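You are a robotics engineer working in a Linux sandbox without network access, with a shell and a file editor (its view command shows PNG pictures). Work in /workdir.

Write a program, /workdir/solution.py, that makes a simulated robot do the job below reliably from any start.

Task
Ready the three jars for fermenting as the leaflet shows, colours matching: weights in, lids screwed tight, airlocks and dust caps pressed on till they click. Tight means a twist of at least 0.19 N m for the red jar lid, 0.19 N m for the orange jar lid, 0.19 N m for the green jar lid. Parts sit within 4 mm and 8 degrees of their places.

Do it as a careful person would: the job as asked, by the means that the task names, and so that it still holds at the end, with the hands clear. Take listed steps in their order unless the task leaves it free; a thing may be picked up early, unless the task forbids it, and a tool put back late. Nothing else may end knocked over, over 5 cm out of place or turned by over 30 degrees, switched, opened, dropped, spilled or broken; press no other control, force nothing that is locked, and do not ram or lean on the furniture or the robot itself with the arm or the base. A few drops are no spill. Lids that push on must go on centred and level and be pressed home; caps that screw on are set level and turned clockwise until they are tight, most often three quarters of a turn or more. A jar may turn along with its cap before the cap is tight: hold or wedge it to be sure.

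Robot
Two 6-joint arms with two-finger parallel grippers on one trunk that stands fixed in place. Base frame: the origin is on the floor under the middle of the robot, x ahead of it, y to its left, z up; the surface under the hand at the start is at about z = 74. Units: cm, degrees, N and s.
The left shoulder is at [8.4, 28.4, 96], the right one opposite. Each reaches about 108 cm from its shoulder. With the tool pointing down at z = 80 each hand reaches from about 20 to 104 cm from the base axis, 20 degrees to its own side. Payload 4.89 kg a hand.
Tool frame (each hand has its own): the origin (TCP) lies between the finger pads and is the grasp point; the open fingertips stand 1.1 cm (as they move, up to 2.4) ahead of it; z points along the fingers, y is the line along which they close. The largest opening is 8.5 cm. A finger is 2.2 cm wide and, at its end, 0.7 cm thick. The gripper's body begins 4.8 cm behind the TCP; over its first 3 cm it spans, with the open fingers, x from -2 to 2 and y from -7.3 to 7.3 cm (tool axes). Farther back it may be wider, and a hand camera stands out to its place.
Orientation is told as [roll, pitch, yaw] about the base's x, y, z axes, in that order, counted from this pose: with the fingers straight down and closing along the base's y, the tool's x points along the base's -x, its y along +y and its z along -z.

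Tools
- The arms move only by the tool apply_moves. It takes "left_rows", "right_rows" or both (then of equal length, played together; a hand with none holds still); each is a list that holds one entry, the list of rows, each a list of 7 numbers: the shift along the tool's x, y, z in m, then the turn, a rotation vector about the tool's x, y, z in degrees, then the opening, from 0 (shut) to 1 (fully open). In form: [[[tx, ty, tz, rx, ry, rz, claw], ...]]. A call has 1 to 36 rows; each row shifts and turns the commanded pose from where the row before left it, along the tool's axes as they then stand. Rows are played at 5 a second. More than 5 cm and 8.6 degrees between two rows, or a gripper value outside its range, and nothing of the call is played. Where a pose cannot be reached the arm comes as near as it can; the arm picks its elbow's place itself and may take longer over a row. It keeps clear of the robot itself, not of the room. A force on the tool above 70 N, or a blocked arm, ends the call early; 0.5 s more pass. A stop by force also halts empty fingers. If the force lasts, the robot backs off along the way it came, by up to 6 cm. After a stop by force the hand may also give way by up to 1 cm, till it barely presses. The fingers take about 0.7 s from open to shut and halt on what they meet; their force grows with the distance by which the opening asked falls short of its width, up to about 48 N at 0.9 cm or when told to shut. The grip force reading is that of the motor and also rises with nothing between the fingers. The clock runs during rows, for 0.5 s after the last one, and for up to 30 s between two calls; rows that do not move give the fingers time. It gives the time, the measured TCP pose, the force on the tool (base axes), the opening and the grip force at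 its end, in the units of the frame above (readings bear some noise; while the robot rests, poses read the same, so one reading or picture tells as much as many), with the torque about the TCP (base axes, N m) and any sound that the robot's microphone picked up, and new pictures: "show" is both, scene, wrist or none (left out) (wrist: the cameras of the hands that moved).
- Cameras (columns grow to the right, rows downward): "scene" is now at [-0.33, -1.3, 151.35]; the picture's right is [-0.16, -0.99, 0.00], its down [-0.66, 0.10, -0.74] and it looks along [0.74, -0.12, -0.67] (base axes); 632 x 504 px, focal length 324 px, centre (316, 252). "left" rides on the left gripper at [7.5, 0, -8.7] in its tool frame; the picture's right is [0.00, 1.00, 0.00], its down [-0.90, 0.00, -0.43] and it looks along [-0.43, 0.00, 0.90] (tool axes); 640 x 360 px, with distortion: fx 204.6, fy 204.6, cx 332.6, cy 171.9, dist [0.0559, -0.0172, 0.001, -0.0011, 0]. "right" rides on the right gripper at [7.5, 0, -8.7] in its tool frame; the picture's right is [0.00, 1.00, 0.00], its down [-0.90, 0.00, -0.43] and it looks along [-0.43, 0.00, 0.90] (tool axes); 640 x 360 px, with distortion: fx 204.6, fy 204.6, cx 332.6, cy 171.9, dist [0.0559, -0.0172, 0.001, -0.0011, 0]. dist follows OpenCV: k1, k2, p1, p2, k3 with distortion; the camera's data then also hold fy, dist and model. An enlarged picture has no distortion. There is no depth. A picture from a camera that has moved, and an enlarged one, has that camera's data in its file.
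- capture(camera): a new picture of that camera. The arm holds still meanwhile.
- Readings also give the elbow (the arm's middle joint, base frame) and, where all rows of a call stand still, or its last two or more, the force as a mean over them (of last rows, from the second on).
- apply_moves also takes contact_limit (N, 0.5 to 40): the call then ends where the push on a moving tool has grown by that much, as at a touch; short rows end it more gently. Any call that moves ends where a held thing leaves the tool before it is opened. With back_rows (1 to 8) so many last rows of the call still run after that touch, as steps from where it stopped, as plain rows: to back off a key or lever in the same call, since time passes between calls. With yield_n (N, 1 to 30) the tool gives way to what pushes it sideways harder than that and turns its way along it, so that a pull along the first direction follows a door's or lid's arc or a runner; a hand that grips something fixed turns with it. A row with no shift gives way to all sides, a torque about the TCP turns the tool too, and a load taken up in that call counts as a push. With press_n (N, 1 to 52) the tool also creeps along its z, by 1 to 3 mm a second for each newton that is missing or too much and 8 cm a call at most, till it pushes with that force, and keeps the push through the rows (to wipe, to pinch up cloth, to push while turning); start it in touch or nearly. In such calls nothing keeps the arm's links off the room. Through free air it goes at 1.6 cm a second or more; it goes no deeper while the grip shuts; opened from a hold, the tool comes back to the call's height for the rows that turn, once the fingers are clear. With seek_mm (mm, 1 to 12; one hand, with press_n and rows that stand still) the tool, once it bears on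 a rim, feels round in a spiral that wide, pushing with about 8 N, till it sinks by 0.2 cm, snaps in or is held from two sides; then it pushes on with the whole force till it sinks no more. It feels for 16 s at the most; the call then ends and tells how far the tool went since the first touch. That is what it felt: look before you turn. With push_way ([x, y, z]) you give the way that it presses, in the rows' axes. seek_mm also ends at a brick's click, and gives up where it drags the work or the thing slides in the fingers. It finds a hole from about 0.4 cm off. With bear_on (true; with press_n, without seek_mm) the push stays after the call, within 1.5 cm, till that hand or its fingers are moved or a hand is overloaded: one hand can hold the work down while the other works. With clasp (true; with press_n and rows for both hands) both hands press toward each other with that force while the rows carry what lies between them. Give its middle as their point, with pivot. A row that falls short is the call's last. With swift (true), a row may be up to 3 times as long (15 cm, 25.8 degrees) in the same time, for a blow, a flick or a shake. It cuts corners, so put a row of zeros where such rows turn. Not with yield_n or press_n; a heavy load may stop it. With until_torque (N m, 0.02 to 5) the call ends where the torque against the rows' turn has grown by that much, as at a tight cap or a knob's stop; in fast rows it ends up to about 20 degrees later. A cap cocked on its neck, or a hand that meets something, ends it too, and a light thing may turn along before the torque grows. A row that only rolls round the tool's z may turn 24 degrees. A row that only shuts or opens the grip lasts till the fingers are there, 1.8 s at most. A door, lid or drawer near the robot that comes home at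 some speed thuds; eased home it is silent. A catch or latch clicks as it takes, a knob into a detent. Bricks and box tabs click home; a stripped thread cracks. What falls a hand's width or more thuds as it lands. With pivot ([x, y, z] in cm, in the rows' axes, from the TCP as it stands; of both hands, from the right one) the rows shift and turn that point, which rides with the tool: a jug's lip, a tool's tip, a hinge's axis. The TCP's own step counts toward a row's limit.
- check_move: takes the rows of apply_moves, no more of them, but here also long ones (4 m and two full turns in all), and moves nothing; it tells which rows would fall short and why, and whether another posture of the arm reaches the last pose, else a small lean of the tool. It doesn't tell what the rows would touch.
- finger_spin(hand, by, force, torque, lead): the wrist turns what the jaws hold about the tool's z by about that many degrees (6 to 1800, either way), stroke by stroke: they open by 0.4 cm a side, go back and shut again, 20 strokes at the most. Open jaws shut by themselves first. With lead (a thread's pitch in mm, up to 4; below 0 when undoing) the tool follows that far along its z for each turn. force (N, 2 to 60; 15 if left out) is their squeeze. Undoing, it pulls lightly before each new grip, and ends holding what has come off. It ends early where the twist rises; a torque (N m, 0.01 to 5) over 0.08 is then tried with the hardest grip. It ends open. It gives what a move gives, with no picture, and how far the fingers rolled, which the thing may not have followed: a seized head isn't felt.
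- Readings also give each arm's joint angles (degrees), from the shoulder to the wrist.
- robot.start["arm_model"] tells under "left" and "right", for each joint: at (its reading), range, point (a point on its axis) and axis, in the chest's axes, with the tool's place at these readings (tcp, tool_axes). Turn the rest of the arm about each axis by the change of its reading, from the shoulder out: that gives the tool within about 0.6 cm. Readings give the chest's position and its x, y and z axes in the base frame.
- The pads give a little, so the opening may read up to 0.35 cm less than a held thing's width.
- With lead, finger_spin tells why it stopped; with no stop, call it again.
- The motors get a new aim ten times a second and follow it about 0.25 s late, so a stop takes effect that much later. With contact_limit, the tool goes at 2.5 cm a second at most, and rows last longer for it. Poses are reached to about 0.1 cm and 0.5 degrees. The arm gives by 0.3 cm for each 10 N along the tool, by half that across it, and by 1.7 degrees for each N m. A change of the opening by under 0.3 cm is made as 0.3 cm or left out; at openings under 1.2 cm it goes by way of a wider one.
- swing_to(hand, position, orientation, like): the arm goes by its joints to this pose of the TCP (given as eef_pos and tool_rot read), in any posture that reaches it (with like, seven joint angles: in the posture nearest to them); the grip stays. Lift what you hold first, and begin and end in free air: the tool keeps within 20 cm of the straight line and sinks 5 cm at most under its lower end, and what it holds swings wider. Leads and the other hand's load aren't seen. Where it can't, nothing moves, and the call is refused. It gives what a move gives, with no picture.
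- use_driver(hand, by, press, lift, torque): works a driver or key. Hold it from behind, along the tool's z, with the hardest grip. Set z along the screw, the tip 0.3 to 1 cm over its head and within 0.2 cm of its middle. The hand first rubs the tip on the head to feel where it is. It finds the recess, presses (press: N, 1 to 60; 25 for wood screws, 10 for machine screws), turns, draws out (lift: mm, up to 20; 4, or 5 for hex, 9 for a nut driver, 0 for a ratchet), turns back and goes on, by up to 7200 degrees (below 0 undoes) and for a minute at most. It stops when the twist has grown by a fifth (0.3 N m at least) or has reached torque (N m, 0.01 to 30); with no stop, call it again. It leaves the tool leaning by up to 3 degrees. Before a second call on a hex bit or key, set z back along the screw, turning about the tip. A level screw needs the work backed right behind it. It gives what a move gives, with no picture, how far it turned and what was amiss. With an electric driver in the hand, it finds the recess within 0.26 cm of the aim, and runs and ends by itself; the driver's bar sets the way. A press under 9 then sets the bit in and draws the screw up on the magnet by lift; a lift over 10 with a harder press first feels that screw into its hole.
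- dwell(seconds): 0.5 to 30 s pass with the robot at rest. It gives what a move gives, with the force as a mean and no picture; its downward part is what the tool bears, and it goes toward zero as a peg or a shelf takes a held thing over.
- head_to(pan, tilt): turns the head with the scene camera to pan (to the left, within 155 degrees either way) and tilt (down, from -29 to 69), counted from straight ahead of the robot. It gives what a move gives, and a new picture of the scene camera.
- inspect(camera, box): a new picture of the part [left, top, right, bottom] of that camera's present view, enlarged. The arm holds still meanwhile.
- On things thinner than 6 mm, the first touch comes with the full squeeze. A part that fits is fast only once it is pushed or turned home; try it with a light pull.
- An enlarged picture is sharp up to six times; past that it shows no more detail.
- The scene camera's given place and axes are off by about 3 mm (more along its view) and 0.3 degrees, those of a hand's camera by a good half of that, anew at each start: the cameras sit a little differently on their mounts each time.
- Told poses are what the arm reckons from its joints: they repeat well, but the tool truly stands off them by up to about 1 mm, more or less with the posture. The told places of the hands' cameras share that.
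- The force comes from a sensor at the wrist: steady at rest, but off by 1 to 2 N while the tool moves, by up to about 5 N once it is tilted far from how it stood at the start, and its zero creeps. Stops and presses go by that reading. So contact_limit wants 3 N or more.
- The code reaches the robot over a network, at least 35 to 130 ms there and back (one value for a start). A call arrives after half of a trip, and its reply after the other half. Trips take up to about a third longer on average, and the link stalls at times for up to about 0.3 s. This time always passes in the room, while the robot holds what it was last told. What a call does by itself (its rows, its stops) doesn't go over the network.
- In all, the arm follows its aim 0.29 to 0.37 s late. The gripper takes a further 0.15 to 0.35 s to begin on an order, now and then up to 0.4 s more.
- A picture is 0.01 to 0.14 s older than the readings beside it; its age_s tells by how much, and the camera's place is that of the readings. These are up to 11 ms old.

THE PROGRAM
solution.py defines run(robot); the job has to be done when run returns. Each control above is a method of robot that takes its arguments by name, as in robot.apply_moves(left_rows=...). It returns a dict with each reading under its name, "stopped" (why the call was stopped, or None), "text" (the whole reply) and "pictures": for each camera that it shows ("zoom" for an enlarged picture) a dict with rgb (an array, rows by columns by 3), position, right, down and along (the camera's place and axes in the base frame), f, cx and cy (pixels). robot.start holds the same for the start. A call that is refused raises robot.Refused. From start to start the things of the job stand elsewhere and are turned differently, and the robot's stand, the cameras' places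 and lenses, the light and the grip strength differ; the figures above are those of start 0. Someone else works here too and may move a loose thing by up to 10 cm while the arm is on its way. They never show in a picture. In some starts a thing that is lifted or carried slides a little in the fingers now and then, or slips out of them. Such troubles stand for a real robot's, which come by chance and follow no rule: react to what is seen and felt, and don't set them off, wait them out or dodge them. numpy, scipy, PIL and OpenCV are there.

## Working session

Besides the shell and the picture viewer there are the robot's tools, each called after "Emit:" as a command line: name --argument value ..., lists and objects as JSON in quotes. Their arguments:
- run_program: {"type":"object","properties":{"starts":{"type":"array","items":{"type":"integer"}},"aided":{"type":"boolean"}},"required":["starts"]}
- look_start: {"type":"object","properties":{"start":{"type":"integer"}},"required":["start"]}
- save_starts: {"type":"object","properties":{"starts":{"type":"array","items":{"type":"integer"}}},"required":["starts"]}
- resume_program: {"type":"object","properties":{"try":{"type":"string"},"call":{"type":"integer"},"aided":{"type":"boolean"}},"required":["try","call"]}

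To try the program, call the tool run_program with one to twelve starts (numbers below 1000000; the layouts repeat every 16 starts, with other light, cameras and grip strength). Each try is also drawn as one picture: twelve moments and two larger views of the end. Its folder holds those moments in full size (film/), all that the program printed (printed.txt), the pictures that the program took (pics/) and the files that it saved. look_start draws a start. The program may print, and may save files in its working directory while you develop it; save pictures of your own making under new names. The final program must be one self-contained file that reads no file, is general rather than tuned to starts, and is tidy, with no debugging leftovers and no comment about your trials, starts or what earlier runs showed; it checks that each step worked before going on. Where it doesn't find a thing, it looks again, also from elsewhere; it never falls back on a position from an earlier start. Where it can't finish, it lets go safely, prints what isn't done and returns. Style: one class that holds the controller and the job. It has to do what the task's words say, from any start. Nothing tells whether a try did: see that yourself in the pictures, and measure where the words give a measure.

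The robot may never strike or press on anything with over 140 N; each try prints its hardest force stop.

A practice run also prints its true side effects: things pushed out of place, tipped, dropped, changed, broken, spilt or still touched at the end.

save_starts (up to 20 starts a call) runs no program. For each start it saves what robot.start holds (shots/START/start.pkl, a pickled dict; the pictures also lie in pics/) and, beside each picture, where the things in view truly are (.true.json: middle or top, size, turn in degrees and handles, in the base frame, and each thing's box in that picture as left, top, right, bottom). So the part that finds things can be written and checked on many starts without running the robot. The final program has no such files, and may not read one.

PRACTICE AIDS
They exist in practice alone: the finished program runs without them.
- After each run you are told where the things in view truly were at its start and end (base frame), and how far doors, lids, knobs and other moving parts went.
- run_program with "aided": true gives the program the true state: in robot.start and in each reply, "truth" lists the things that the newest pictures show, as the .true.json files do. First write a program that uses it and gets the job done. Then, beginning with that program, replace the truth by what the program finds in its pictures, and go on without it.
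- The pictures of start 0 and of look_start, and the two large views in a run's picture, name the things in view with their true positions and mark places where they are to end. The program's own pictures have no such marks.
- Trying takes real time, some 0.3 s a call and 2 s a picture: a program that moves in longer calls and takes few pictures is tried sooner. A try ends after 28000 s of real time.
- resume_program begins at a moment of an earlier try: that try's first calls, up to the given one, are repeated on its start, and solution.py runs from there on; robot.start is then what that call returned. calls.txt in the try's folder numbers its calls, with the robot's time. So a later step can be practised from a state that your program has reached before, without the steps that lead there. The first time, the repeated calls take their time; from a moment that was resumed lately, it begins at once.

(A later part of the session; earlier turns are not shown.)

```bash
cd /workdir && cat src/a_base.py
```

```text
"""Readies three jars for fermenting: jars into the holder, weights, lids, airlocks, dust caps.

Units are cm, degrees and newtons, in the base frame. A tool pose is [x, y, z, yaw, tilt]: the
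fingers always close along a level line, and a positive tilt puts the hand camera underneath.
"""
import re
from contextlib import suppress
from functools import cache
from itertools import product
from types import SimpleNamespace as Record

import cv2
import numpy as np
from scipy.ndimage import gaussian_filter1d, maximum_filter1d
from scipy.sparse.csgraph import dijkstra
from scipy.spatial.transform import Rotation

TABLE = 74.0
X, Y, UP = np.eye(3)
DOWNWARD = np.diag([-1.0, 1.0, -1.0])
SIDES = {"left": -1, "right": 1}
COLOURS = ("red", "orange", "green")
STAGES = ("jar", "weight", "lid", "airlock", "cap")
ARM_BASE = np.array([6.0, 42.0, 96.02])
UPPER_ARM, FOREARM, WRIST_ASIDE, WRIST_LINK, TOOL_LENGTH = 42.5, 39.2, 13.4, 10.0, 24.21
CAMERA_PLACE, CAMERA_SIGHT = np.array([7.5, 0, -8.7]), np.array([-0.43, 0, 0.903])
CAMERA_AXES = np.transpose([Y, np.cross(CAMERA_SIGHT, Y), CAMERA_SIGHT])
PAD_EDGES = [((0.94, 4.53, -2.3), (0.94, 4.53, 0.3)), ((0.94, 5.06, -2.3), (0.94, 5.06, -0.1)),
             ((0.94, 4.53, -2.48), (0.94, 5.06, -2.48)), ((0.94, 4.53, 1.01), (0.94, 5.06, 1.01)),
             ((-1.06, 4.26, -2.3), (-1.06, 4.26, 0.2))]
PARKED = {"left": np.array([48.0, 54, 108, 0, 0]), "right": np.array([48.0, -58, 108, 0, 0])}
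YAWS = np.arange(-180.0, 180, 15)
TILTS = np.array([-45.0, -30, -15, 0, 15, 30, 45])

# The parts are round. layers: (low, high, radius there, radius there, paint), from the foot up;
# hollow: height and radius of the recess underneath; rims: (height, radius) of the sharp edges;
# leans: how the axis can lean at rest; grips: (height, width, how far the fingertips reach past)
# on the upright and on the tumbled part; seat: height of the mounted part's foot over the table;
# entry: how far it goes into or onto the part below; tilts: the least, best and greatest tilt of
# the tool for mounting it.
SHAPES = {
    "jar": Record(
        layers=[(0.3, 8.5, 2.75, 2.75, "glass"), (9.1, 10.5, 2.48, 2.48, "glass"),
                (0.4, 7.6, 2.38, 2.38, "colour")],
        rims=[(10.5, 2.48), (10.5, 2.24), (7.6, 2.26)],
        radius=2.75, height=10.5, hollow=(0, 0), leans=(0, 90),
        grips=[(7.5, 5.5, 1.1), (6.0, 5.5, 1.1)], seat=0.8, entry=2.0, tilts=(-65, 0, 50)),
    "weight": Record(
        layers=[(0.0, 0.7, 2.05, 2.05, "colour"), (0.7, 2.2, 0.7, 0.7, "colour")],
        rims=[(0.1, 2.05), (0.7, 2.05), (2.17, 0.6)],
        radius=2.05, height=2.2, hollow=(0, 0), leans=(0, 134),
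        grips=[(1.9, 1.4, 0.4), (0.4, 4.1, 0.7)], seat=8.4, entry=2.9, tilts=(-4, 0, 4)),
    "lid": Record(
        layers=[(0.0, 1.6, 2.9, 2.9, "colour"), (1.6, 1.9, 0.94, 0.94, "black")],
        rims=[(0.04, 2.89), (1.6, 2.89), (1.6, 0.94), (1.87, 0.94), (0.0, 2.6), (1.3, 2.6)],
        radius=2.9, height=1.9, hollow=(1.3, 2.6), leans=(0, 90, 180),
        grips=[(1.0, 5.76, 0.65), (0.7, 5.76, 0.8)], seat=10.05, entry=1.25, tilts=(-50, 0, 50)),
    "airlock": Record(
        layers=[(3.0, 6.9, 1.6, 1.6, "glass"), (3.0, 5.55, 0.8, 0.8, "pale"),
                (0.0, 0.9, 0.4, 0.4, "colour"), (0.9, 1.8, 0.89, 0.89, "colour"),
                (1.8, 2.6, 0.89, 1.59, "colour"), (2.6, 3.0, 1.59, 1.59, "colour")],
        rims=[(0.04, 0.34), (0.9, 0.89), (2.6, 1.59), (3.0, 1.6), (6.9, 1.59)],
        radius=1.6, height=6.9, hollow=(0, 0), leans=(0, 90),
        grips=[(4.6, 3.18, 1.1)] * 2, seat=11.0, entry=0.95, tilts=(25, 45, 95)),
    "cap": Record(
        layers=[(0.0, 1.4, 1.95, 1.95, "colour")],
        rims=[(0.06, 1.95), (1.36, 1.92), (0.0, 1.68), (1.0, 1.68)],
        radius=1.95, height=1.4, hollow=(1.0, 1.68), leans=(0, 90, 180),
        grips=[(0.9, 3.9, 0.6), (0.6, 3.9, 0.7)], seat=16.9, entry=1.0, tilts=(-50, 0, 50)),
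}
HOLDER = np.array([26.0, 8.4, 2.8])
RACK = np.array([19.0, 5.0, 1.55])
POCKETS = {"red": -8.5, "orange": 0.0, "green": 8.5}
POCKET_RADIUS, WEB = 2.88, 3.1
TIGHT = 0.28  # N m: the 0.19 that is asked for, with a margin for the sensor's noise

# Hues as (log red/green, log blue/green), once the picture is balanced on the table top.
TABLE_RGB = np.array([72.0, 95.0, 128.0])
HUES = [("table", -0.28, 0.30), ("glass", -0.13, 0.13), ("white", -0.02, 0.0),
        ("wood", 0.26, -0.38), ("red", 1.15, 0.03), ("red", 0.75, 0.25),
        ("orange", 0.52, -0.72), ("orange", 0.62, -0.5), ("green", -0.8, -0.56),
        ("green", -0.4, -0.62), ("pale red", 0.28, 0.09), ("pale orange", 0.2, -0.13),
        ("pale green", -0.35, -0.1)]
TINTS = [name for name, _, _ in HUES] + ["black", "known"]


def turn(axis, degrees):
    """Rotation matrix, or a stack of them, about an axis."""
    return Rotation.from_rotvec(np.multiply.outer(degrees, axis), degrees=True).as_matrix()


def wrap(degrees):
    return (degrees + 180) % 360 - 180


def length(vectors):
    return np.sqrt(np.square(vectors).sum(-1))


def heading(vector):
    return np.degrees(np.arctan2(vector[1], vector[0]))


def copy_of(thing, **changes):
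    return Record(**{**vars(thing), **changes})


def circle(height, radius, count=48):
    """Points and tangents of a circle round the z axis."""
    angles = np.linspace(0, 2 * np.pi, count, endpoint=False)
    spokes = np.stack([np.cos(angles), np.sin(angles), 0 * angles], -1)
    return radius * spokes + height * UP, np.cross(UP, spokes)


def line(start, end, count):
    """Points and tangents of a straight edge, without its very ends."""
    points = np.linspace(start, end, count + 2)[1:-1]
    return points, np.tile((end - start) / length(end - start), (count, 1))


def corners(thing):
    """The corners of a box-shaped thing, the lower four first."""
    ring = [(-0.5, -0.5), (0.5, -0.5), (0.5, 0.5), (-0.5, 0.5)]
    unit = np.array([(x, y, z) for z in (0, 1) for x, y in ring])
    return thing.pos + (unit * thing.size) @ thing.rot.T


def middle(thing):
    height = SHAPES[thing.kind].height if thing.kind in SHAPES else thing.size[2]
    return thing.pos + thing.rot[:, 2] * height / 2


def extents(thing):
    """Half the size of the box along the base's axes that encloses a thing."""
    if thing.kind not in SHAPES:
        return np.abs(thing.rot) @ thing.size / 2
    shape, axis = SHAPES[thing.kind], np.minimum(np.abs(thing.rot[:, 2]), 1)
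    return axis * shape.height / 2 + np.sqrt(1 - axis ** 2) * shape.radius


def distance(thing, points):
    """Signed distance from points to the cylinder or box that encloses a thing."""
    local = (points - middle(thing)) @ thing.rot
    if thing.kind in SHAPES:
        shape = SHAPES[thing.kind]
        over = [np.hypot(local[..., 0], local[..., 1]) - shape.radius,
                np.abs(local[..., 2]) - shape.height / 2]
    else:
        over = [np.abs(local[..., i]) - thing.size[i] / 2 for i in range(3)]
    outside = np.sqrt(sum(np.maximum(part, 0) ** 2 for part in over))
    return outside + np.minimum(np.maximum.reduce(over), 0)


def opaque_at(thing, points):
    """Which points lie inside the thing's opaque matter."""
    if thing.kind not in SHAPES:
        return distance(thing, points) < -0.02
    shape, local = SHAPES[thing.kind], (points - thing.pos) @ thing.rot
    radius, height = np.hypot(local[..., 0], local[..., 1]), local[..., 2]
    inside = np.any([radius < np.interp(height, (low, high), (below, above), 0, 0) - 0.04
                     for low, high, below, above, paint in shape.layers if paint != "glass"], 0)
    return inside & ((height > shape.hollow[0]) | (radius > shape.hollow[1]))


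def outline(thing, eye):
    """Points and tangents of a thing's edges and of its contour as seen from the eye."""
    if thing.kind in SHAPES:
        shape = SHAPES[thing.kind]
        seen_from = (eye - thing.pos) @ thing.rot
        edges = [circle(height, radius, int(20 * radius) + 8) for height, radius in shape.rims]
        for low, high, below, above, _ in shape.layers:
            level = below + (above - below) * (seen_from[2] - low) / (high - low)
            if abs(level) < length(seen_from[:2]):
                half = np.degrees(np.arccos(level / length(seen_from[:2])))
                for spoke in turn(UP, heading(seen_from) + np.array([-half, half])) @ X:
                    edges.append(line(below * spoke + low * UP, above * spoke + high * UP,
                                      min(2 + int(3 * (high - low)), 14)))
    else:
        box = corners(copy_of(thing, pos=0, rot=np.eye(3)))
        edges = [line(box[level + i], box[level + (i + 1) % 4], int(thing.size[i % 2] * (1 + level / 4)))
                 for level in (0, 4) for i in range(4)]
        if thing.kind == "holder":
            points, tangents = circle(thing.size[2], POCKET_RADIUS)
            edges += [(points + offset * X, tangents) for offset in POCKETS.values()]
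    points, tangents = (np.concatenate(column) for column in zip(*edges))
    return thing.pos + points @ thing.rot.T, tangents @ thing.rot.T


def project(view, points):
    """Pixel places of points in an undistorted picture."""
    local = (points - view.eye) @ view.axes
    return view.centre + view.focal * local[..., :2] / np.maximum(local[..., 2:], 0.5)


def lift(view, pixels, height):
    """Where the rays through pixels meet a level plane."""
    flat = (np.asarray(pixels, float) - view.centre) / view.focal
    rays = flat @ view.axes[:, :2].T + view.axes[:, 2]
    return view.eye + rays * (height - view.eye[2]) / np.minimum(rays[..., 2:], -0.02)


def fill(image, pixels, value):
    """Paints the convex hull of the pixels."""
    hull = cv2.convexHull(np.round(16 * np.clip(pixels, -9999, 9999)).astype(np.int32))
    cv2.fillConvexPoly(image, hull, value, shift=4)


def hulls(thing):
    """(paint, points) for each convex piece of a thing, in drawing order."""
    if thing.kind not in SHAPES:
        return [("colour", corners(thing))]
    return [(paint, thing.pos + np.concatenate([circle(low, below, 24)[0],
                                                circle(high, above, 24)[0]]) @ thing.rot.T)
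            for low, high, below, above, paint in SHAPES[thing.kind].layers]


def surface(*things):
    """Points that span the things."""
    return np.concatenate([points for thing in things for _, points in hulls(thing)])


def resting(thing, place, yaw, lean):
    """The part as it rests on the table with its middle over a place."""
    shape = SHAPES[thing.kind]
    rot = turn(UP, yaw) @ turn(Y, lean)
    rested = copy_of(thing, pos=np.append(place[:2], 0) - rot[:, 2] * shape.height / 2, rot=rot)
    rested.pos[2] = TABLE + (rested.pos[2] - surface(rested)[:, 2].min() if lean else 0)
    return rested


def tip_reach(width):
    """How far the fingertips stand ahead of the TCP at an opening."""
    return np.sqrt(5.75 ** 2 - (width / 2 - 0.57) ** 2) - 3.3


def frames(poses):
    """The tool's axes at a pose, or at each of many."""
    return turn(UP, poses[..., 3]) @ turn(Y, -poses[..., 4]) @ DOWNWARD


def moved(poses, shift):
    """Poses shifted without turning."""
    shift = np.asarray(shift, float)
    return poses + np.concatenate([shift, 0 * shift[..., :2]], -1)


def arm(hand, poses):
    """For each pose: the reach to spare (below 0 if the arm can't take the pose), the yaw counted
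    within the last joint's range, and balls (x, y, z, radius) that enclose wrist and forearm."""
    side, rot = SIDES[hand], frames(poses)
    base = ARM_BASE * (1, -side, 1)
    wrist = poses[:, :3] - TOOL_LENGTH * rot[..., 2] - base
    span = np.maximum(length(wrist[:, :2]), WRIST_ASIDE)
    swing = heading(wrist.T) - side * np.degrees(np.arcsin(WRIST_ASIDE / span))
    ahead, across = turn(UP, swing) @ X, turn(UP, swing) @ Y
    link = np.cross(rot[..., 2], across)
    bend = length(link)
    link /= bend[:, None] + 1e-9
    end = wrist - WRIST_LINK * link - side * WRIST_ASIDE * across
    spare = UPPER_ARM + FOREARM - length(end)
    cosine = (length(end) ** 2 + UPPER_ARM ** 2 - FOREARM ** 2) / (2 * UPPER_ARM * length(end))
    rise = np.arctan2(end[:, 2], (end * ahead).sum(1)) + np.arccos(np.clip(cosine, -1, 1))
    elbow = UPPER_ARM * (np.cos(rise)[:, None] * ahead + np.sin(rise)[:, None] * UP)
    rolled_out = (rot[..., 0] * link).sum(1) > np.cos(np.radians(7))
    spare[rolled_out | (bend < 0.4) | (span < 36)] = -1
    joint = wrist - WRIST_LINK * link
    centres = [wrist, joint, (joint + end) / 2, *(end + (elbow - end) * t for t in (0, 0.2, 0.4, 0.6))]
    balls = np.insert(np.stack(centres, 1) + base, 3, 6.0, axis=2)
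    return spare - 0.4, swing + wrap(poses[:, 3] - swing), balls


def gripper_balls(width):
    """Balls (x, y, z, radius) that enclose the gripper and its camera, in the tool's axes."""
    half, tip = width / 2, tip_reach(width)
    side = [(x, half + 0.33, tip - 0.33, 0.33) for x in (-0.4, 0.4)]
    side += [(x, half + 0.33, tip - back, 0.33) for x in (-0.8, 0.8) for back in (0.75, 1.5, 2.3, 3.2)]
    side += [(x, half + 0.85, tip - back, 0.48) for x in (-0.35, 0.35) for back in (1.1, 2, 2.9, 3.7)]
    links = [*np.linspace((half + 2.2, tip - 5.1), (6.1, -6.6 - 0.28 * width), 4),
             *np.linspace((half + 1.1, tip - 4.4), (1.5, -7), 3)]
    side += [(x, y, z, 1.0) for x in (-1, 1) for y, z in links]
    side += [(0, 1.5, -6.8, 2), (0, 4.2, -9.3, 2.2), (7.7, 0.7, -9.5, 1.5), (8.4, 0.7, -10.7, 1.5)]
    body = [(0, 0, z, 4.1) for z in (-11, -14, -17, -20)] + [(-3.8, 0, -10, 2.5), (5.8, 0, -12, 1.6)]
    return np.array(side + [(x, -y, z, radius) for x, y, z, radius in side] + body)


def load_balls(load):
    """Points all over a held part, as balls without size, in the tool's axes."""
    points = [circle(height, np.interp(height, (low, high), (below, above)), 12)[0]
              for low, high, below, above, _ in SHAPES[load.kind].layers
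              for height in np.linspace(low, high, 2 + int((high - low) / 2))]
    return np.insert(load.pos + np.concatenate(points) @ load.rot.T, 3, 0, axis=1)


def clearance(hand, poses, width, load, obstacles, low=0.0):
    """For each pose, how far arm, gripper and load keep from the obstacles (up to 3 cm).

    It is below 0 also for a pose out of reach, or where anything is less than low over the table.
    """
    spare, _, links = arm(hand, poses)
    gaps = np.where(spare < 0, -1.0, 3.0)
    valid = np.flatnonzero(spare >= 0)
    if not len(valid):
        return gaps
    balls = gripper_balls(width)
    if load is not None:
        balls = np.concatenate([balls, load_balls(load)])
    centres = poses[valid, None, :3] + balls[:, :3] @ np.swapaxes(frames(poses[valid]), 1, 2)
    centres = np.concatenate([centres, links[valid, :, :3]], 1)
    radii = np.concatenate([balls[:, 3], links[0, :, 3]])
    x, y, bottoms = centres[..., 0].copy(), centres[..., 1].copy(), centres[..., 2] - radii
    gaps[valid] = np.minimum(3, bottoms[:, radii > 0.5].min(1) - TABLE)
    gaps[valid[bottoms.min(1) < TABLE + np.broadcast_to(low, len(poses))[valid] - 0.05]] = -1
    for thing in obstacles:
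        centre, extent = middle(thing), extents(thing) + 3
        rows, columns = np.nonzero((bottoms < centre[2] + extent[2])
                                   & (np.abs(x - centre[0]) < extent[0] + radii)
                                   & (np.abs(y - centre[1]) < extent[1] + radii))
        if len(rows):
            np.minimum.at(gaps, valid[rows], distance(thing, centres[rows, columns]) - radii[columns])
    return gaps


def in_tool(thing, pos, rot):
    """A thing's pose in the axes of a tool."""
    return copy_of(thing, pos=(thing.pos - pos) @ rot, rot=rot.T @ thing.rot)


def in_base(load, pos, rot):
    """A held thing's pose in the base frame."""
    return copy_of(load, pos=pos + rot @ load.pos, rot=rot @ load.rot)


def attitude(load):
    """The tilt of the tool at which a held part stands upright."""
    return np.degrees(np.arctan2(-load.rot[0, 2], -load.rot[2, 2]))


def lean_of(thing):
    """0 for a part that stands, 90 for one on its side, more for one that is upside down."""
    lean = np.degrees(np.arccos(np.clip(thing.rot[2, 2], -1, 1)))
    return min(SHAPES[thing.kind].leans, key=lambda rest: abs(rest - lean))


def grip_on(part):
    """Height and width of the grip on a resting part, and how far the fingertips reach past."""
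    return SHAPES[part.kind].grips[lean_of(part) > 0]


def setting_down(load):
    """The tool's tilt and the part's lean for putting a held part down: an airlock on its side,
    the others as upright as can be."""
    upright = attitude(load)
    if abs(load.rot[1, 2]) > 0.8:
        return 0, 90
    if load.kind == "airlock" or load.kind == "jar" and abs(upright) > 55:
        return upright - np.copysign(90, upright), 90
    tilt = upright if abs(upright) < 55 else np.copysign(45, upright)
    return tilt, abs(upright - tilt)


def gains(colour):
    """How much each tint of a pixel speaks for each paint of a thing of this colour."""
    pale = "pale orange" if colour == "wood" else "pale " + colour
    kin = "orange" if colour == "wood" else pale
    votes = {
        "around": (0, {colour: -1.2}),
        "glass": (0, {"glass": 0.5, "white": 0.5, pale: 0.5, colour: -0.5}),
        "pale": (0, {"table": -1, "glass": 0.3, "white": 0.5, pale: 1, colour: -0.5}),
        "black": (0.5, {"known": 0, "black": 1, colour: -1}),
        "colour": (-0.5, {"table": -1, "white": 0, "black": 0, "known": 0, kin: 0.5, pale: 0.5,
                          colour: 1}),
    }
    return {paint: np.float32([table.get(tint, other) for tint in TINTS])
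            for paint, (other, table) in votes.items()}


def match_paints(view, tints, thing, roam):
    """Slides a thing's painted silhouette over the tints by up to roam pixels.

    Gives the best gain, the gain of a perfect match (both in cm2) and the thing moved there.
    """
    pieces = [(paint, project(view, points)) for paint, points in hulls(thing)]
    scale = view.focal / max((middle(thing) - view.eye) @ view.axes[:, 2], 3)
    cell = 0.15 if thing.kind in SHAPES else 0.3
    step, border, spare = scale * cell, round(0.6 / cell), int(roam / (scale * cell)) + 2
    pixels = np.concatenate([piece for _, piece in pieces])
    origin = pixels.min(0) - step * border
    size = np.minimum(np.ptp(pixels, axis=0) / step, 300).astype(int) + 2 * border + 1
    votes = gains(thing.colour)
    stencil = np.zeros(size[::-1], np.uint8)
    for paint, piece in pieces:
        fill(stencil, (piece - origin) / step, list(votes).index(paint) + 1)
    disc = cv2.getStructuringElement(cv2.MORPH_ELLIPSE, (2 * border + 1,) * 2)
    stencil[(cv2.dilate(stencil, disc) > 0) & (stencil == 0)] = 1
    window = cv2.warpAffine(tints, np.column_stack([step * np.eye(2), origin - step * spare]),
                            (size + 2 * spare).tolist(), borderValue=TINTS.index("known"),
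                            flags=cv2.INTER_NEAREST | cv2.WARP_INVERSE_MAP)
    total = sum(cv2.matchTemplate(vote[window], np.float32(stencil == number), cv2.TM_CCORR)
                for number, vote in enumerate(votes.values(), 1) if (stencil == number).any())
    _, gain, _, best = cv2.minMaxLoc(total)
    centre = middle(thing)
    found = lift(view, project(view, centre) + step * (np.array(best) - spare), centre[2])
    return gain * cell ** 2, (stencil > 2).sum() * cell ** 2, copy_of(thing, pos=thing.pos + found - centre)


def match_edges(view, points, tangents, motions, done):
    """Finds the blend of small motions that lays a model's edges on those of the picture.

    Each motion has the size that is to be expected of it, and done tells how much of it has been
    made before. Gives the blend and the share of the points that then lie on an edge.
    """
    pixels = project(view, points)
    along = project(view, points + 0.01 * tangents) - pixels
    normals = along[:, ::-1] * (1, -1) / (length(along)[:, None] + 1e-9)
    slopes = 100 * np.stack([((project(view, points + 0.01 * motion) - pixels) * normals).sum(-1)
                             for motion in motions], -1)
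    sharp = max(0.8, 0.03 * view.focal / np.mean((points - view.eye) @ view.axes[:, 2]))
    reach = int(np.clip(3 * length(slopes).max(), 10, 120))
    offsets = np.arange(-2 * reach, 2 * reach + 1) / 2
    probes = np.float32(pixels[:, None] + offsets[:, None] * normals[:, None])
    profile = cv2.remap(view.shades, probes, None, cv2.INTER_CUBIC, borderMode=cv2.BORDER_REPLICATE)
    contrast = length(np.gradient(gaussian_filter1d(profile, 1.5, axis=1), 0.5, axis=1))
    edges = (contrast == maximum_filter1d(contrast, 7, axis=1)) * contrast ** 2 / (contrast ** 2 + 9)
    blend = np.zeros(len(motions))
    if not done.any():
        chance = np.random.default_rng(0)
        nearness = gaussian_filter1d(edges, 3 * sharp, axis=1) * 7.5 * sharp
        trials = chance.normal(size=(5000, len(motions))) * np.linspace(0, 1.6, 5000)[:, None]
        for _ in range(4):
            columns = np.clip(np.rint(2 * (trials @ slopes.T + reach)).astype(int), 0, 4 * reach)
            merit = nearness[np.arange(len(points)), columns].mean(1) - 0.01 * length(trials) ** 2
            best = trials[np.argsort(-merit)[:60]]
            a, b, c = chance.choice(best, (3, 1500))
            trials = np.concatenate([best, a + (b - c) * chance.normal(size=(1500, 1))])
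        blend = best[0]
    for spread in sharp * np.array([2, 2, 1.5, 1.5, 1, 1, 1, 1]):
        pull = edges * np.exp(-0.5 * ((offsets - (slopes @ blend)[:, None]) / spread) ** 2)
        share = pull / (pull.sum(1, keepdims=True) + 0.2) * 40 / (len(points) * sharp ** 2)
        blend = np.linalg.solve(slopes.T * share.sum(1) @ slopes + np.eye(len(motions)),
                                slopes.T @ (share @ offsets) - done)
    close = np.abs(offsets - (slopes @ blend)[:, None]) < 1.5 * sharp
    return blend, (edges * close).max(1).mean()
```

```bash
cd /workdir && cat src/b_see.py
```

```text
class JarSetter:
    """Sees the table, plans for both arms, moves them and does the job."""

    def __init__(self, robot):
        self.robot = robot
        self.state = dict(robot.start)
        self.opening = {hand: min(self.state[hand + "_width"], 8.5) for hand in SIDES}
        self.camera_error = {camera: np.zeros(3) for camera in ("scene", *SIDES)}
        self.balance = {}
        self.scene = self.table = self.load = None
        self.leaflet = Record(pos=None)
        self.rack, self.holder = (
            Record(kind=kind, name=kind, colour="wood", size=size, pos=None, tumbled=False)
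            for kind, size in (("rack", RACK), ("holder", HOLDER)))
        sorts = [(kind, f"{colour} {kind}", colour)
                 for kind in ("jar", "lid", "cap", "airlock") for colour in COLOURS]
        sorts += [("weight", f"{rank} weight", "white") for rank in ("first", "second", "third")]
        self.parts = [Record(kind=kind, name=name, colour=colour, pos=None, stack=None, mishaps=0,
                             last_seen=None, tumbled=False, fast=kind in ("jar", "weight"))
                      for kind, name, colour in sorts]
        self.stacks = {colour: [] for colour in COLOURS}
        self.kept_clear = []
        self.clicked = False

    # ---------------------------------------------------------------- pictures

    def view_of(self, picture, camera):
        """A picture with its camera's geometry."""
        view = Record(camera=camera, rgb=picture["rgb"], focal=picture["f"],
                      eye=np.array(picture["position"], float),
                      axes=np.transpose([picture[axis] for axis in ("right", "down", "along")]),
                      centre=np.array([picture["cx"], picture["cy"]]) - 0.5)
        if camera in SIDES:
            place = CAMERA_PLACE + self.camera_error[camera]
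            view.eye = self.frame(camera)[0] + view.axes @ CAMERA_AXES.T @ place
        else:
            view.eye += self.camera_error[camera]
        return view

    def develop(self, view):
        """Adds each pixel's tint, and the shades in which edges are looked for."""
        smooth = cv2.GaussianBlur(np.float32(view.rgb), (0, 0), 1.0) + 4
        red, green, blue = np.moveaxis(smooth, -1, 0)
        bare = (blue > 1.3 * red) & (blue > 1.1 * green) & (green > 45)
        if bare.mean() > 0.05:
            self.balance[view.camera] = np.float32(TABLE_RGB / np.median(smooth[bare], 0))
        smooth *= self.balance.get(view.camera, 1)
        warm, cold = np.log(red / green), np.log(blue / green)
        view.tints = np.uint8(np.argmin([np.hypot(warm - a, cold - b) for _, a, b in HUES], 0))
        view.tints[smooth.max(-1) < 27] = TINTS.index("black")
        view.shades = np.dstack([(red + green + blue) / 3, red - green, blue - green])
        return view

    @staticmethod
    def tinted(tints, *names):
        return np.isin(TINTS, names)[tints]

    def enlarge(self, camera, low, high):
        """An enlarged picture that covers the pixels from low to high."""
        size = np.array(self.robot.start["pictures"][camera]["rgb"].shape[1::-1])
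        half = size / 2 * np.clip(((high - low) / size).max(), 1 / 6, 1)
        centre = np.clip((low + high) / 2, half, size - half)
        box = np.concatenate([centre - half, centre + half]).round().astype(int).tolist()
        return self.view_of(self.robot.inspect(camera=camera, box=box)["pictures"]["zoom"], camera)

    def look(self, hand, points, margin=1.5):
        """An enlarged picture from a hand's camera that shows these points."""
        pos, rot = self.frame(hand)
        lens = self.robot.start["pictures"][hand]
        camera = Record(eye=pos + rot @ CAMERA_PLACE, axes=rot @ CAMERA_AXES, focal=lens["f"],
                        centre=np.array([lens["cx"], lens["cy"]]))
        pixels = project(camera, points)
        border = margin * camera.focal / length(points - camera.eye).mean()
        return self.develop(self.enlarge(hand, pixels.min(0) - border, pixels.max(0) + border))

    def panorama(self):
        """One sharp picture of the table, pieced together from enlarged scene pictures."""
        spots = self.table_spots(0)
        pixels = project(self.scene, np.concatenate([spots, spots + 5 * UP]))
        low, high = pixels.min(0), pixels.max(0)
        size = (4 * (high - low)).astype(int)
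        whole = copy_of(self.scene, focal=4 * self.scene.focal, centre=4 * (self.scene.centre - low),
                        rgb=np.zeros((size[1], size[0], 3), np.uint8))
        cuts = np.linspace(low[0], high[0], 4)
        marks = corners(self.table)[4:]
        for left, right in zip(cuts, cuts[1:]):
            tile = self.enlarge("scene", np.array([left - 2, low[1]]), np.array([right + 2, high[1]]))
            warp = cv2.getPerspectiveTransform(np.float32(project(tile, marks)),
                                               np.float32(project(whole, marks)))
            cv2.warpPerspective(tile.rgb, warp, size.tolist(), whole.rgb, cv2.INTER_LINEAR,
                                cv2.BORDER_TRANSPARENT)
        return self.develop(whole)

    def calibrate(self, hand):
        """Finds how a hand's camera sits on its mount from where it shows the open finger pads."""
        edges = [line(np.multiply(start, (1, side, 1)), np.multiply(end, (1, side, 1)), 10)
                 for start, end in PAD_EDGES for side in (-1, 1)]
        pos, rot = self.frame(hand)
        points, tangents = (np.concatenate(column) @ rot.T for column in zip(*edges))
        view, motions, done = self.look(hand, pos + points), 0.35 * rot.T, np.zeros(3)
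        for _ in range(3):
            blend, support = match_edges(view, pos + points + done @ motions, tangents, motions, done)
            done += blend
        if support > 0.7:
            self.camera_error[hand] -= 0.35 * done

    # ---------------------------------------------------------------- finding things

    def things(self, *but):
        """Everything whose place on the table is known."""
        return [thing for thing in (self.leaflet, self.rack, self.holder, *self.parts)
                if thing.pos is not None and not any(thing is other for other in but)]

    @staticmethod
    def box_round(kind, points, low, high):
        """The smallest upright box round points, seen from above."""
        centre, size, yaw = cv2.minAreaRect(np.float32(points[:, :2]))
        return Record(kind=kind, name=kind, pos=np.array([*centre, low]), rot=turn(UP, yaw),
                      size=np.array([*size, high - low]))

    @staticmethod
    def blobs(mask):
        """The outlines of a mask's patches, the largest first."""
        found, _ = cv2.findContours(np.uint8(mask), cv2.RETR_EXTERNAL, cv2.CHAIN_APPROX_NONE)
        return [blob[:, 0] for blob in sorted(found, key=cv2.contourArea, reverse=True)]

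    def on_table(self, points, margin):
        local = (points - self.table.pos) @ self.table.rot
        return (np.abs(local[..., :2]) < self.table.size[:2] / 2 - margin).all(-1)

    def table_spots(self, margin):
        """A grid of places on the table that a hand may get at."""
        spots = np.array([(x, y, TABLE) for x in np.arange(35, 120, 2.5) for y in np.arange(-100, 100, 2.5)])
        return spots[self.on_table(spots, margin) & (self.stretch(spots) < 110)]

    @staticmethod
    def stretch(points):
        """How far points are from the nearer arm's base, seen from above."""
        return np.hypot(points[..., 0] - ARM_BASE[0], np.abs(points[..., 1]) - ARM_BASE[1])

    def find_table(self, view):
        """Finds the table top, and the leaflet that stands on it."""
        bare = cv2.morphologyEx(np.uint8(self.tinted(view.tints, "table")), cv2.MORPH_OPEN, np.ones((3, 3)))
        ahead = project(view, np.array([80, 0, TABLE])).tolist()
        top = max(self.blobs(bare), key=lambda blob: cv2.pointPolygonTest(cv2.convexHull(blob), ahead, True))
        self.table = self.box_round("table", lift(view, top, TABLE), TABLE - 3, TABLE)
        rows, columns = np.indices(bare.shape)
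        inside = self.on_table(lift(view, np.dstack([columns, rows]), TABLE), 3)
        paper = cv2.medianBlur(np.uint8(self.tinted(view.tints, "white") & inside), 5)
        for blob in self.blobs(cv2.morphologyEx(paper, cv2.MORPH_CLOSE, np.ones((1, 9))))[:1]:
            foot = lift(view, [(column, blob[blob[:, 0] == column, 1].max() + 1)
                               for column in np.unique(blob[:, 0])], TABLE)
            straight = max((foot[length(np.cross(foot - a, b - a)) < 0.7 * length(b - a)]
                            for a, b in product(foot[::5], foot[2::5])), key=len, default=foot)
            along = straight[-1] - straight[0]
            if length(along) > 15:
                along /= length(along)
                ends = np.array([straight[0] - 2 * along, straight[-1] + 2 * along])
                ground = np.concatenate([ends, ends + 16 * np.cross(UP, along)])
                self.leaflet = self.box_round("leaflet", ground, TABLE, TABLE + 28)

    def unexplained(self, view, sought):
        """A picture's tints, blanked where they can't be those of the thing that is sought."""
        known = np.ones_like(view.tints)
        spots = self.table_spots(2.5)
        fill(known, project(view, spots[(spots - view.eye) @ view.axes[:, 2] > 3]), 0)
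        for thing in self.things(sought):
            may_bear = sought.tumbled and thing is not self.leaflet or thing is self.rack
            for paint, points in hulls(thing):
                if paint != "glass" and ((points - view.eye) @ view.axes[:, 2]).max() > 3:
                    fill(known, project(view, points), 2 if may_bear and thing.colour != sought.colour else 1)
        known[(known == 2) & self.tinted(view.tints, sought.colour)] = 0
        return np.where(known, np.uint8(TINTS.index("known")), view.tints)

    def share_of(self, view, thing, *tints):
        """The share of a thing's coloured matter that shows in these tints."""
        mask = np.zeros_like(view.tints)
        for paint, points in hulls(thing):
            if paint == "colour":
                fill(mask, project(view, points), 1)
        return self.tinted(view.tints[mask > 0], *tints).sum() / max(mask.sum(), 1)

    @staticmethod
    def postures(thing, place):
        """The ways in which a thing may be found at a place, in a list for each lean."""
        if thing.kind not in SHAPES:
            return [[copy_of(thing, pos=np.append(place[:2], TABLE), rot=turn(UP, yaw))
                     for yaw in range(0, 180, 3)]]
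        leans = SHAPES[thing.kind].leans if thing.tumbled or thing.kind == "airlock" else [0]
        ways = [[resting(thing, place, yaw, lean) for yaw in (YAWS if lean % 180 else [0])]
                for lean in leans]
        if thing.kind == "airlock":
            ways[0][0].pos[2] += RACK[2] - 0.9  # it stands only with its stem in the rack
        return ways

    def search(self, view, thing):
        """Looks for a thing all over a picture and notes where it is."""
        tints = self.unexplained(view, thing)
        mask = cv2.erode(np.uint8(gains(thing.colour)["colour"][tints] > 0), np.ones((5, 5)))
        matches = []
        for blob, ways in product(self.blobs(mask)[:6], self.postures(thing, UP)):
            place = lift(view, (blob.min(0) + blob.max(0)) / 2, middle(ways[0])[2])
            span = np.ptp(blob, axis=0).max()
            if span * length(place - view.eye) > 0.8 * view.focal:
                tries = [match_paints(view, tints, copy_of(way, pos=way.pos + place * (1, 1, 0)), span / 2 + 6)
                         for way in ways]
                tries.sort(key=lambda match: -match[0])
                matches += [match_paints(view, tints, found, 6) for _, _, found in tries[:3]]
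        best = 0
        for gain, full, found in sorted(matches, key=lambda match: -match[0]):
            if gain > max(0.35 * full, best):
                fits = [self.fit_resting(view, found, 0.3)]
                if thing.tumbled and view.camera in SIDES:
                    ray = (view.eye - middle(found)) / 15
                    propped, support = self.fit(view, found, [0.4 * X, 0.4 * Y, ray], 15 * found.rot.T[:2])
                    fits.append((propped, support - 0.12))
                for fitted, support in fits:
                    if support > 0.55 and gain * support > best:
                        best = gain * support
                        self.place(thing, fitted)
        return best > 0

    def place(self, thing, pose):
        """Notes a thing's new pose; the holder keeps its sense and takes its jars along."""
        rot = pose.rot
        if thing is self.holder and hasattr(thing, "rot"):
            rot = rot if rot[:, 0] @ thing.rot[:, 0] > 0 else turn(UP, 180) @ rot
            for colour, stack in self.stacks.items():
                pocket = pose.pos + POCKETS[colour] * rot[:, 0]
                for part in stack:
                    if length((part.pos - pocket)[:2]) > 0.3:
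                        part.pos = np.append(pocket[:2], part.pos[2])
        thing.pos, thing.rot = pose.pos, rot

    def in_sight(self, view, thing, points):
        """Which of a thing's points the camera has a free view of."""
        pixels = project(view, points)
        free = ((pixels > 3) & (pixels < np.array(view.tints.shape[::-1]) - 4)).all(-1)
        rays = view.eye - points
        steps = np.minimum(np.geomspace(0.1, 20, 50) / length(rays)[:, None], 0.9)
        samples = points[:, None] + steps[..., None] * rays[:, None]
        held = [self.held()] if self.load else []
        for other in [thing] + [other for other in self.things() + held if other.name != thing.name]:
            if distance(other, samples[0]).min() < np.ptp(points, axis=0).max():
                free &= ~opaque_at(other, samples).any(1)
        if view.camera in SIDES:
            pos, rot = self.frame(view.camera)
            width = self.width(view.camera)
            x, y, z = np.moveaxis((samples - pos) @ rot, -1, 0)
            back, out = tip_reach(width) - z, np.abs(y) - width / 2
            finger = (np.abs(x) < 1.3) & (back > -0.1) & (out > -0.1) & (out < np.maximum(1.5, back - 1))
            free &= ~finger.any(1)
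        return free

    def fit(self, view, thing, shifts, turns=(), pivot=None):
        """Refines a thing's pose by its edges, within the expected shifts and turns.

        Gives the refined thing, and from 0 to about 1 how well the picture bears it out.
        """
        fitted, pivot = copy_of(thing), middle(thing) if pivot is None else pivot
        shifts, turns = np.array(shifts), np.reshape(turns, (-1, 3))
        done = np.zeros(len(shifts) + len(turns))
        for _ in range(3):
            points, tangents = outline(fitted, view.eye)
            seen = self.in_sight(view, fitted, points)
            if seen.sum() < 15:
                return copy_of(thing), 0
            motions = [*shifts, *(np.cross(np.radians(axis), points[seen] - pivot) for axis in turns)]
            blend, support = match_edges(view, points[seen], tangents[seen], motions, done)
            done += blend
            shift, spin = blend[:len(shifts)] @ shifts, turn(blend[len(shifts):] @ turns, 1)
            fitted.pos, fitted.rot = pivot + shift + spin @ (fitted.pos - pivot), spin @ fitted.rot
            pivot = pivot + shift
        return fitted, support / (0.72 if thing.kind == "jar" else 1)

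    def fit_resting(self, view, thing, spread):
        """Refines the pose of a thing that can only have slid and swung round on what bears it."""
        swing = 6 * spread if thing.kind not in SHAPES else 20 * spread if lean_of(thing) % 180 else 0
        return self.fit(view, thing, [spread * X, spread * Y], [swing * UP] if swing else [])

    def refind(self, view, thing):
        """Finds a thing again close to where it was; tells whether it is there."""
        roam = 1.5 * view.focal / length(middle(thing) - view.eye)
        gain, full, found = match_paints(view, view.tints, thing, roam)
        fitted, support = max((self.fit_resting(view, guess, 0.3) for guess in (thing, found)),
                              key=lambda result: result[1])
        there = gain > 0.2 * full and support > 0.55 and self.share_of(view, fitted, "table") < 0.15
        if there:
            self.place(thing, fitted)
        return there

    def find_seated(self, view, part, colour):
        """Sees whether a part sits on the jar of a colour, and notes it there if it does."""
        seat = self.seated(part.kind, colour)
        guess = copy_of(part, pos=seat.pos + 0.2 * UP, rot=seat.rot)
        fitted, support = self.fit(view, guess, 0.2 * np.eye(3))
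        there = (support > 0.66 and length(fitted.pos - guess.pos) < 0.6
                 and self.share_of(view, fitted, part.colour, "pale " + part.colour) > 0.3)
        if there:
            part.pos, part.rot, part.stack = np.append(fitted.pos[:2], seat.pos[2]), seat.rot, colour
            self.stacks[colour].append(part)
        return there

    def label_votes(self, view):
        """Above 0 if the holder's labels show that its ends are told apart rightly, else below."""
        holder, votes = self.holder, 0
        side = np.sign((view.eye - holder.pos) @ holder.rot[:, 1])
        for end in (-1, 1):
            face = [(end * POCKETS["green"] + x, side * (HOLDER[1] / 2 + 0.05), z)
                    for x in np.linspace(-2.7, 2.7, 25) for z in np.linspace(0.8, 2.0, 6)]
            points = holder.pos + face @ holder.rot.T
            rays = view.eye - points
            seen = self.in_sight(view, holder, points) & (side * rays @ holder.rot[:, 1] > 0.2 * length(rays))
            column, row = project(view, points[seen]).round().astype(int).T
            green, red, wood = (self.tinted(view.tints[row, column], *names).sum() / len(face) for names in (
                ("green", "pale green"), ("red", "pale red"), ("wood", "pale orange")))
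            votes += side * 0.3 if wood > 0.7 else end * (green - red)
        return votes
```

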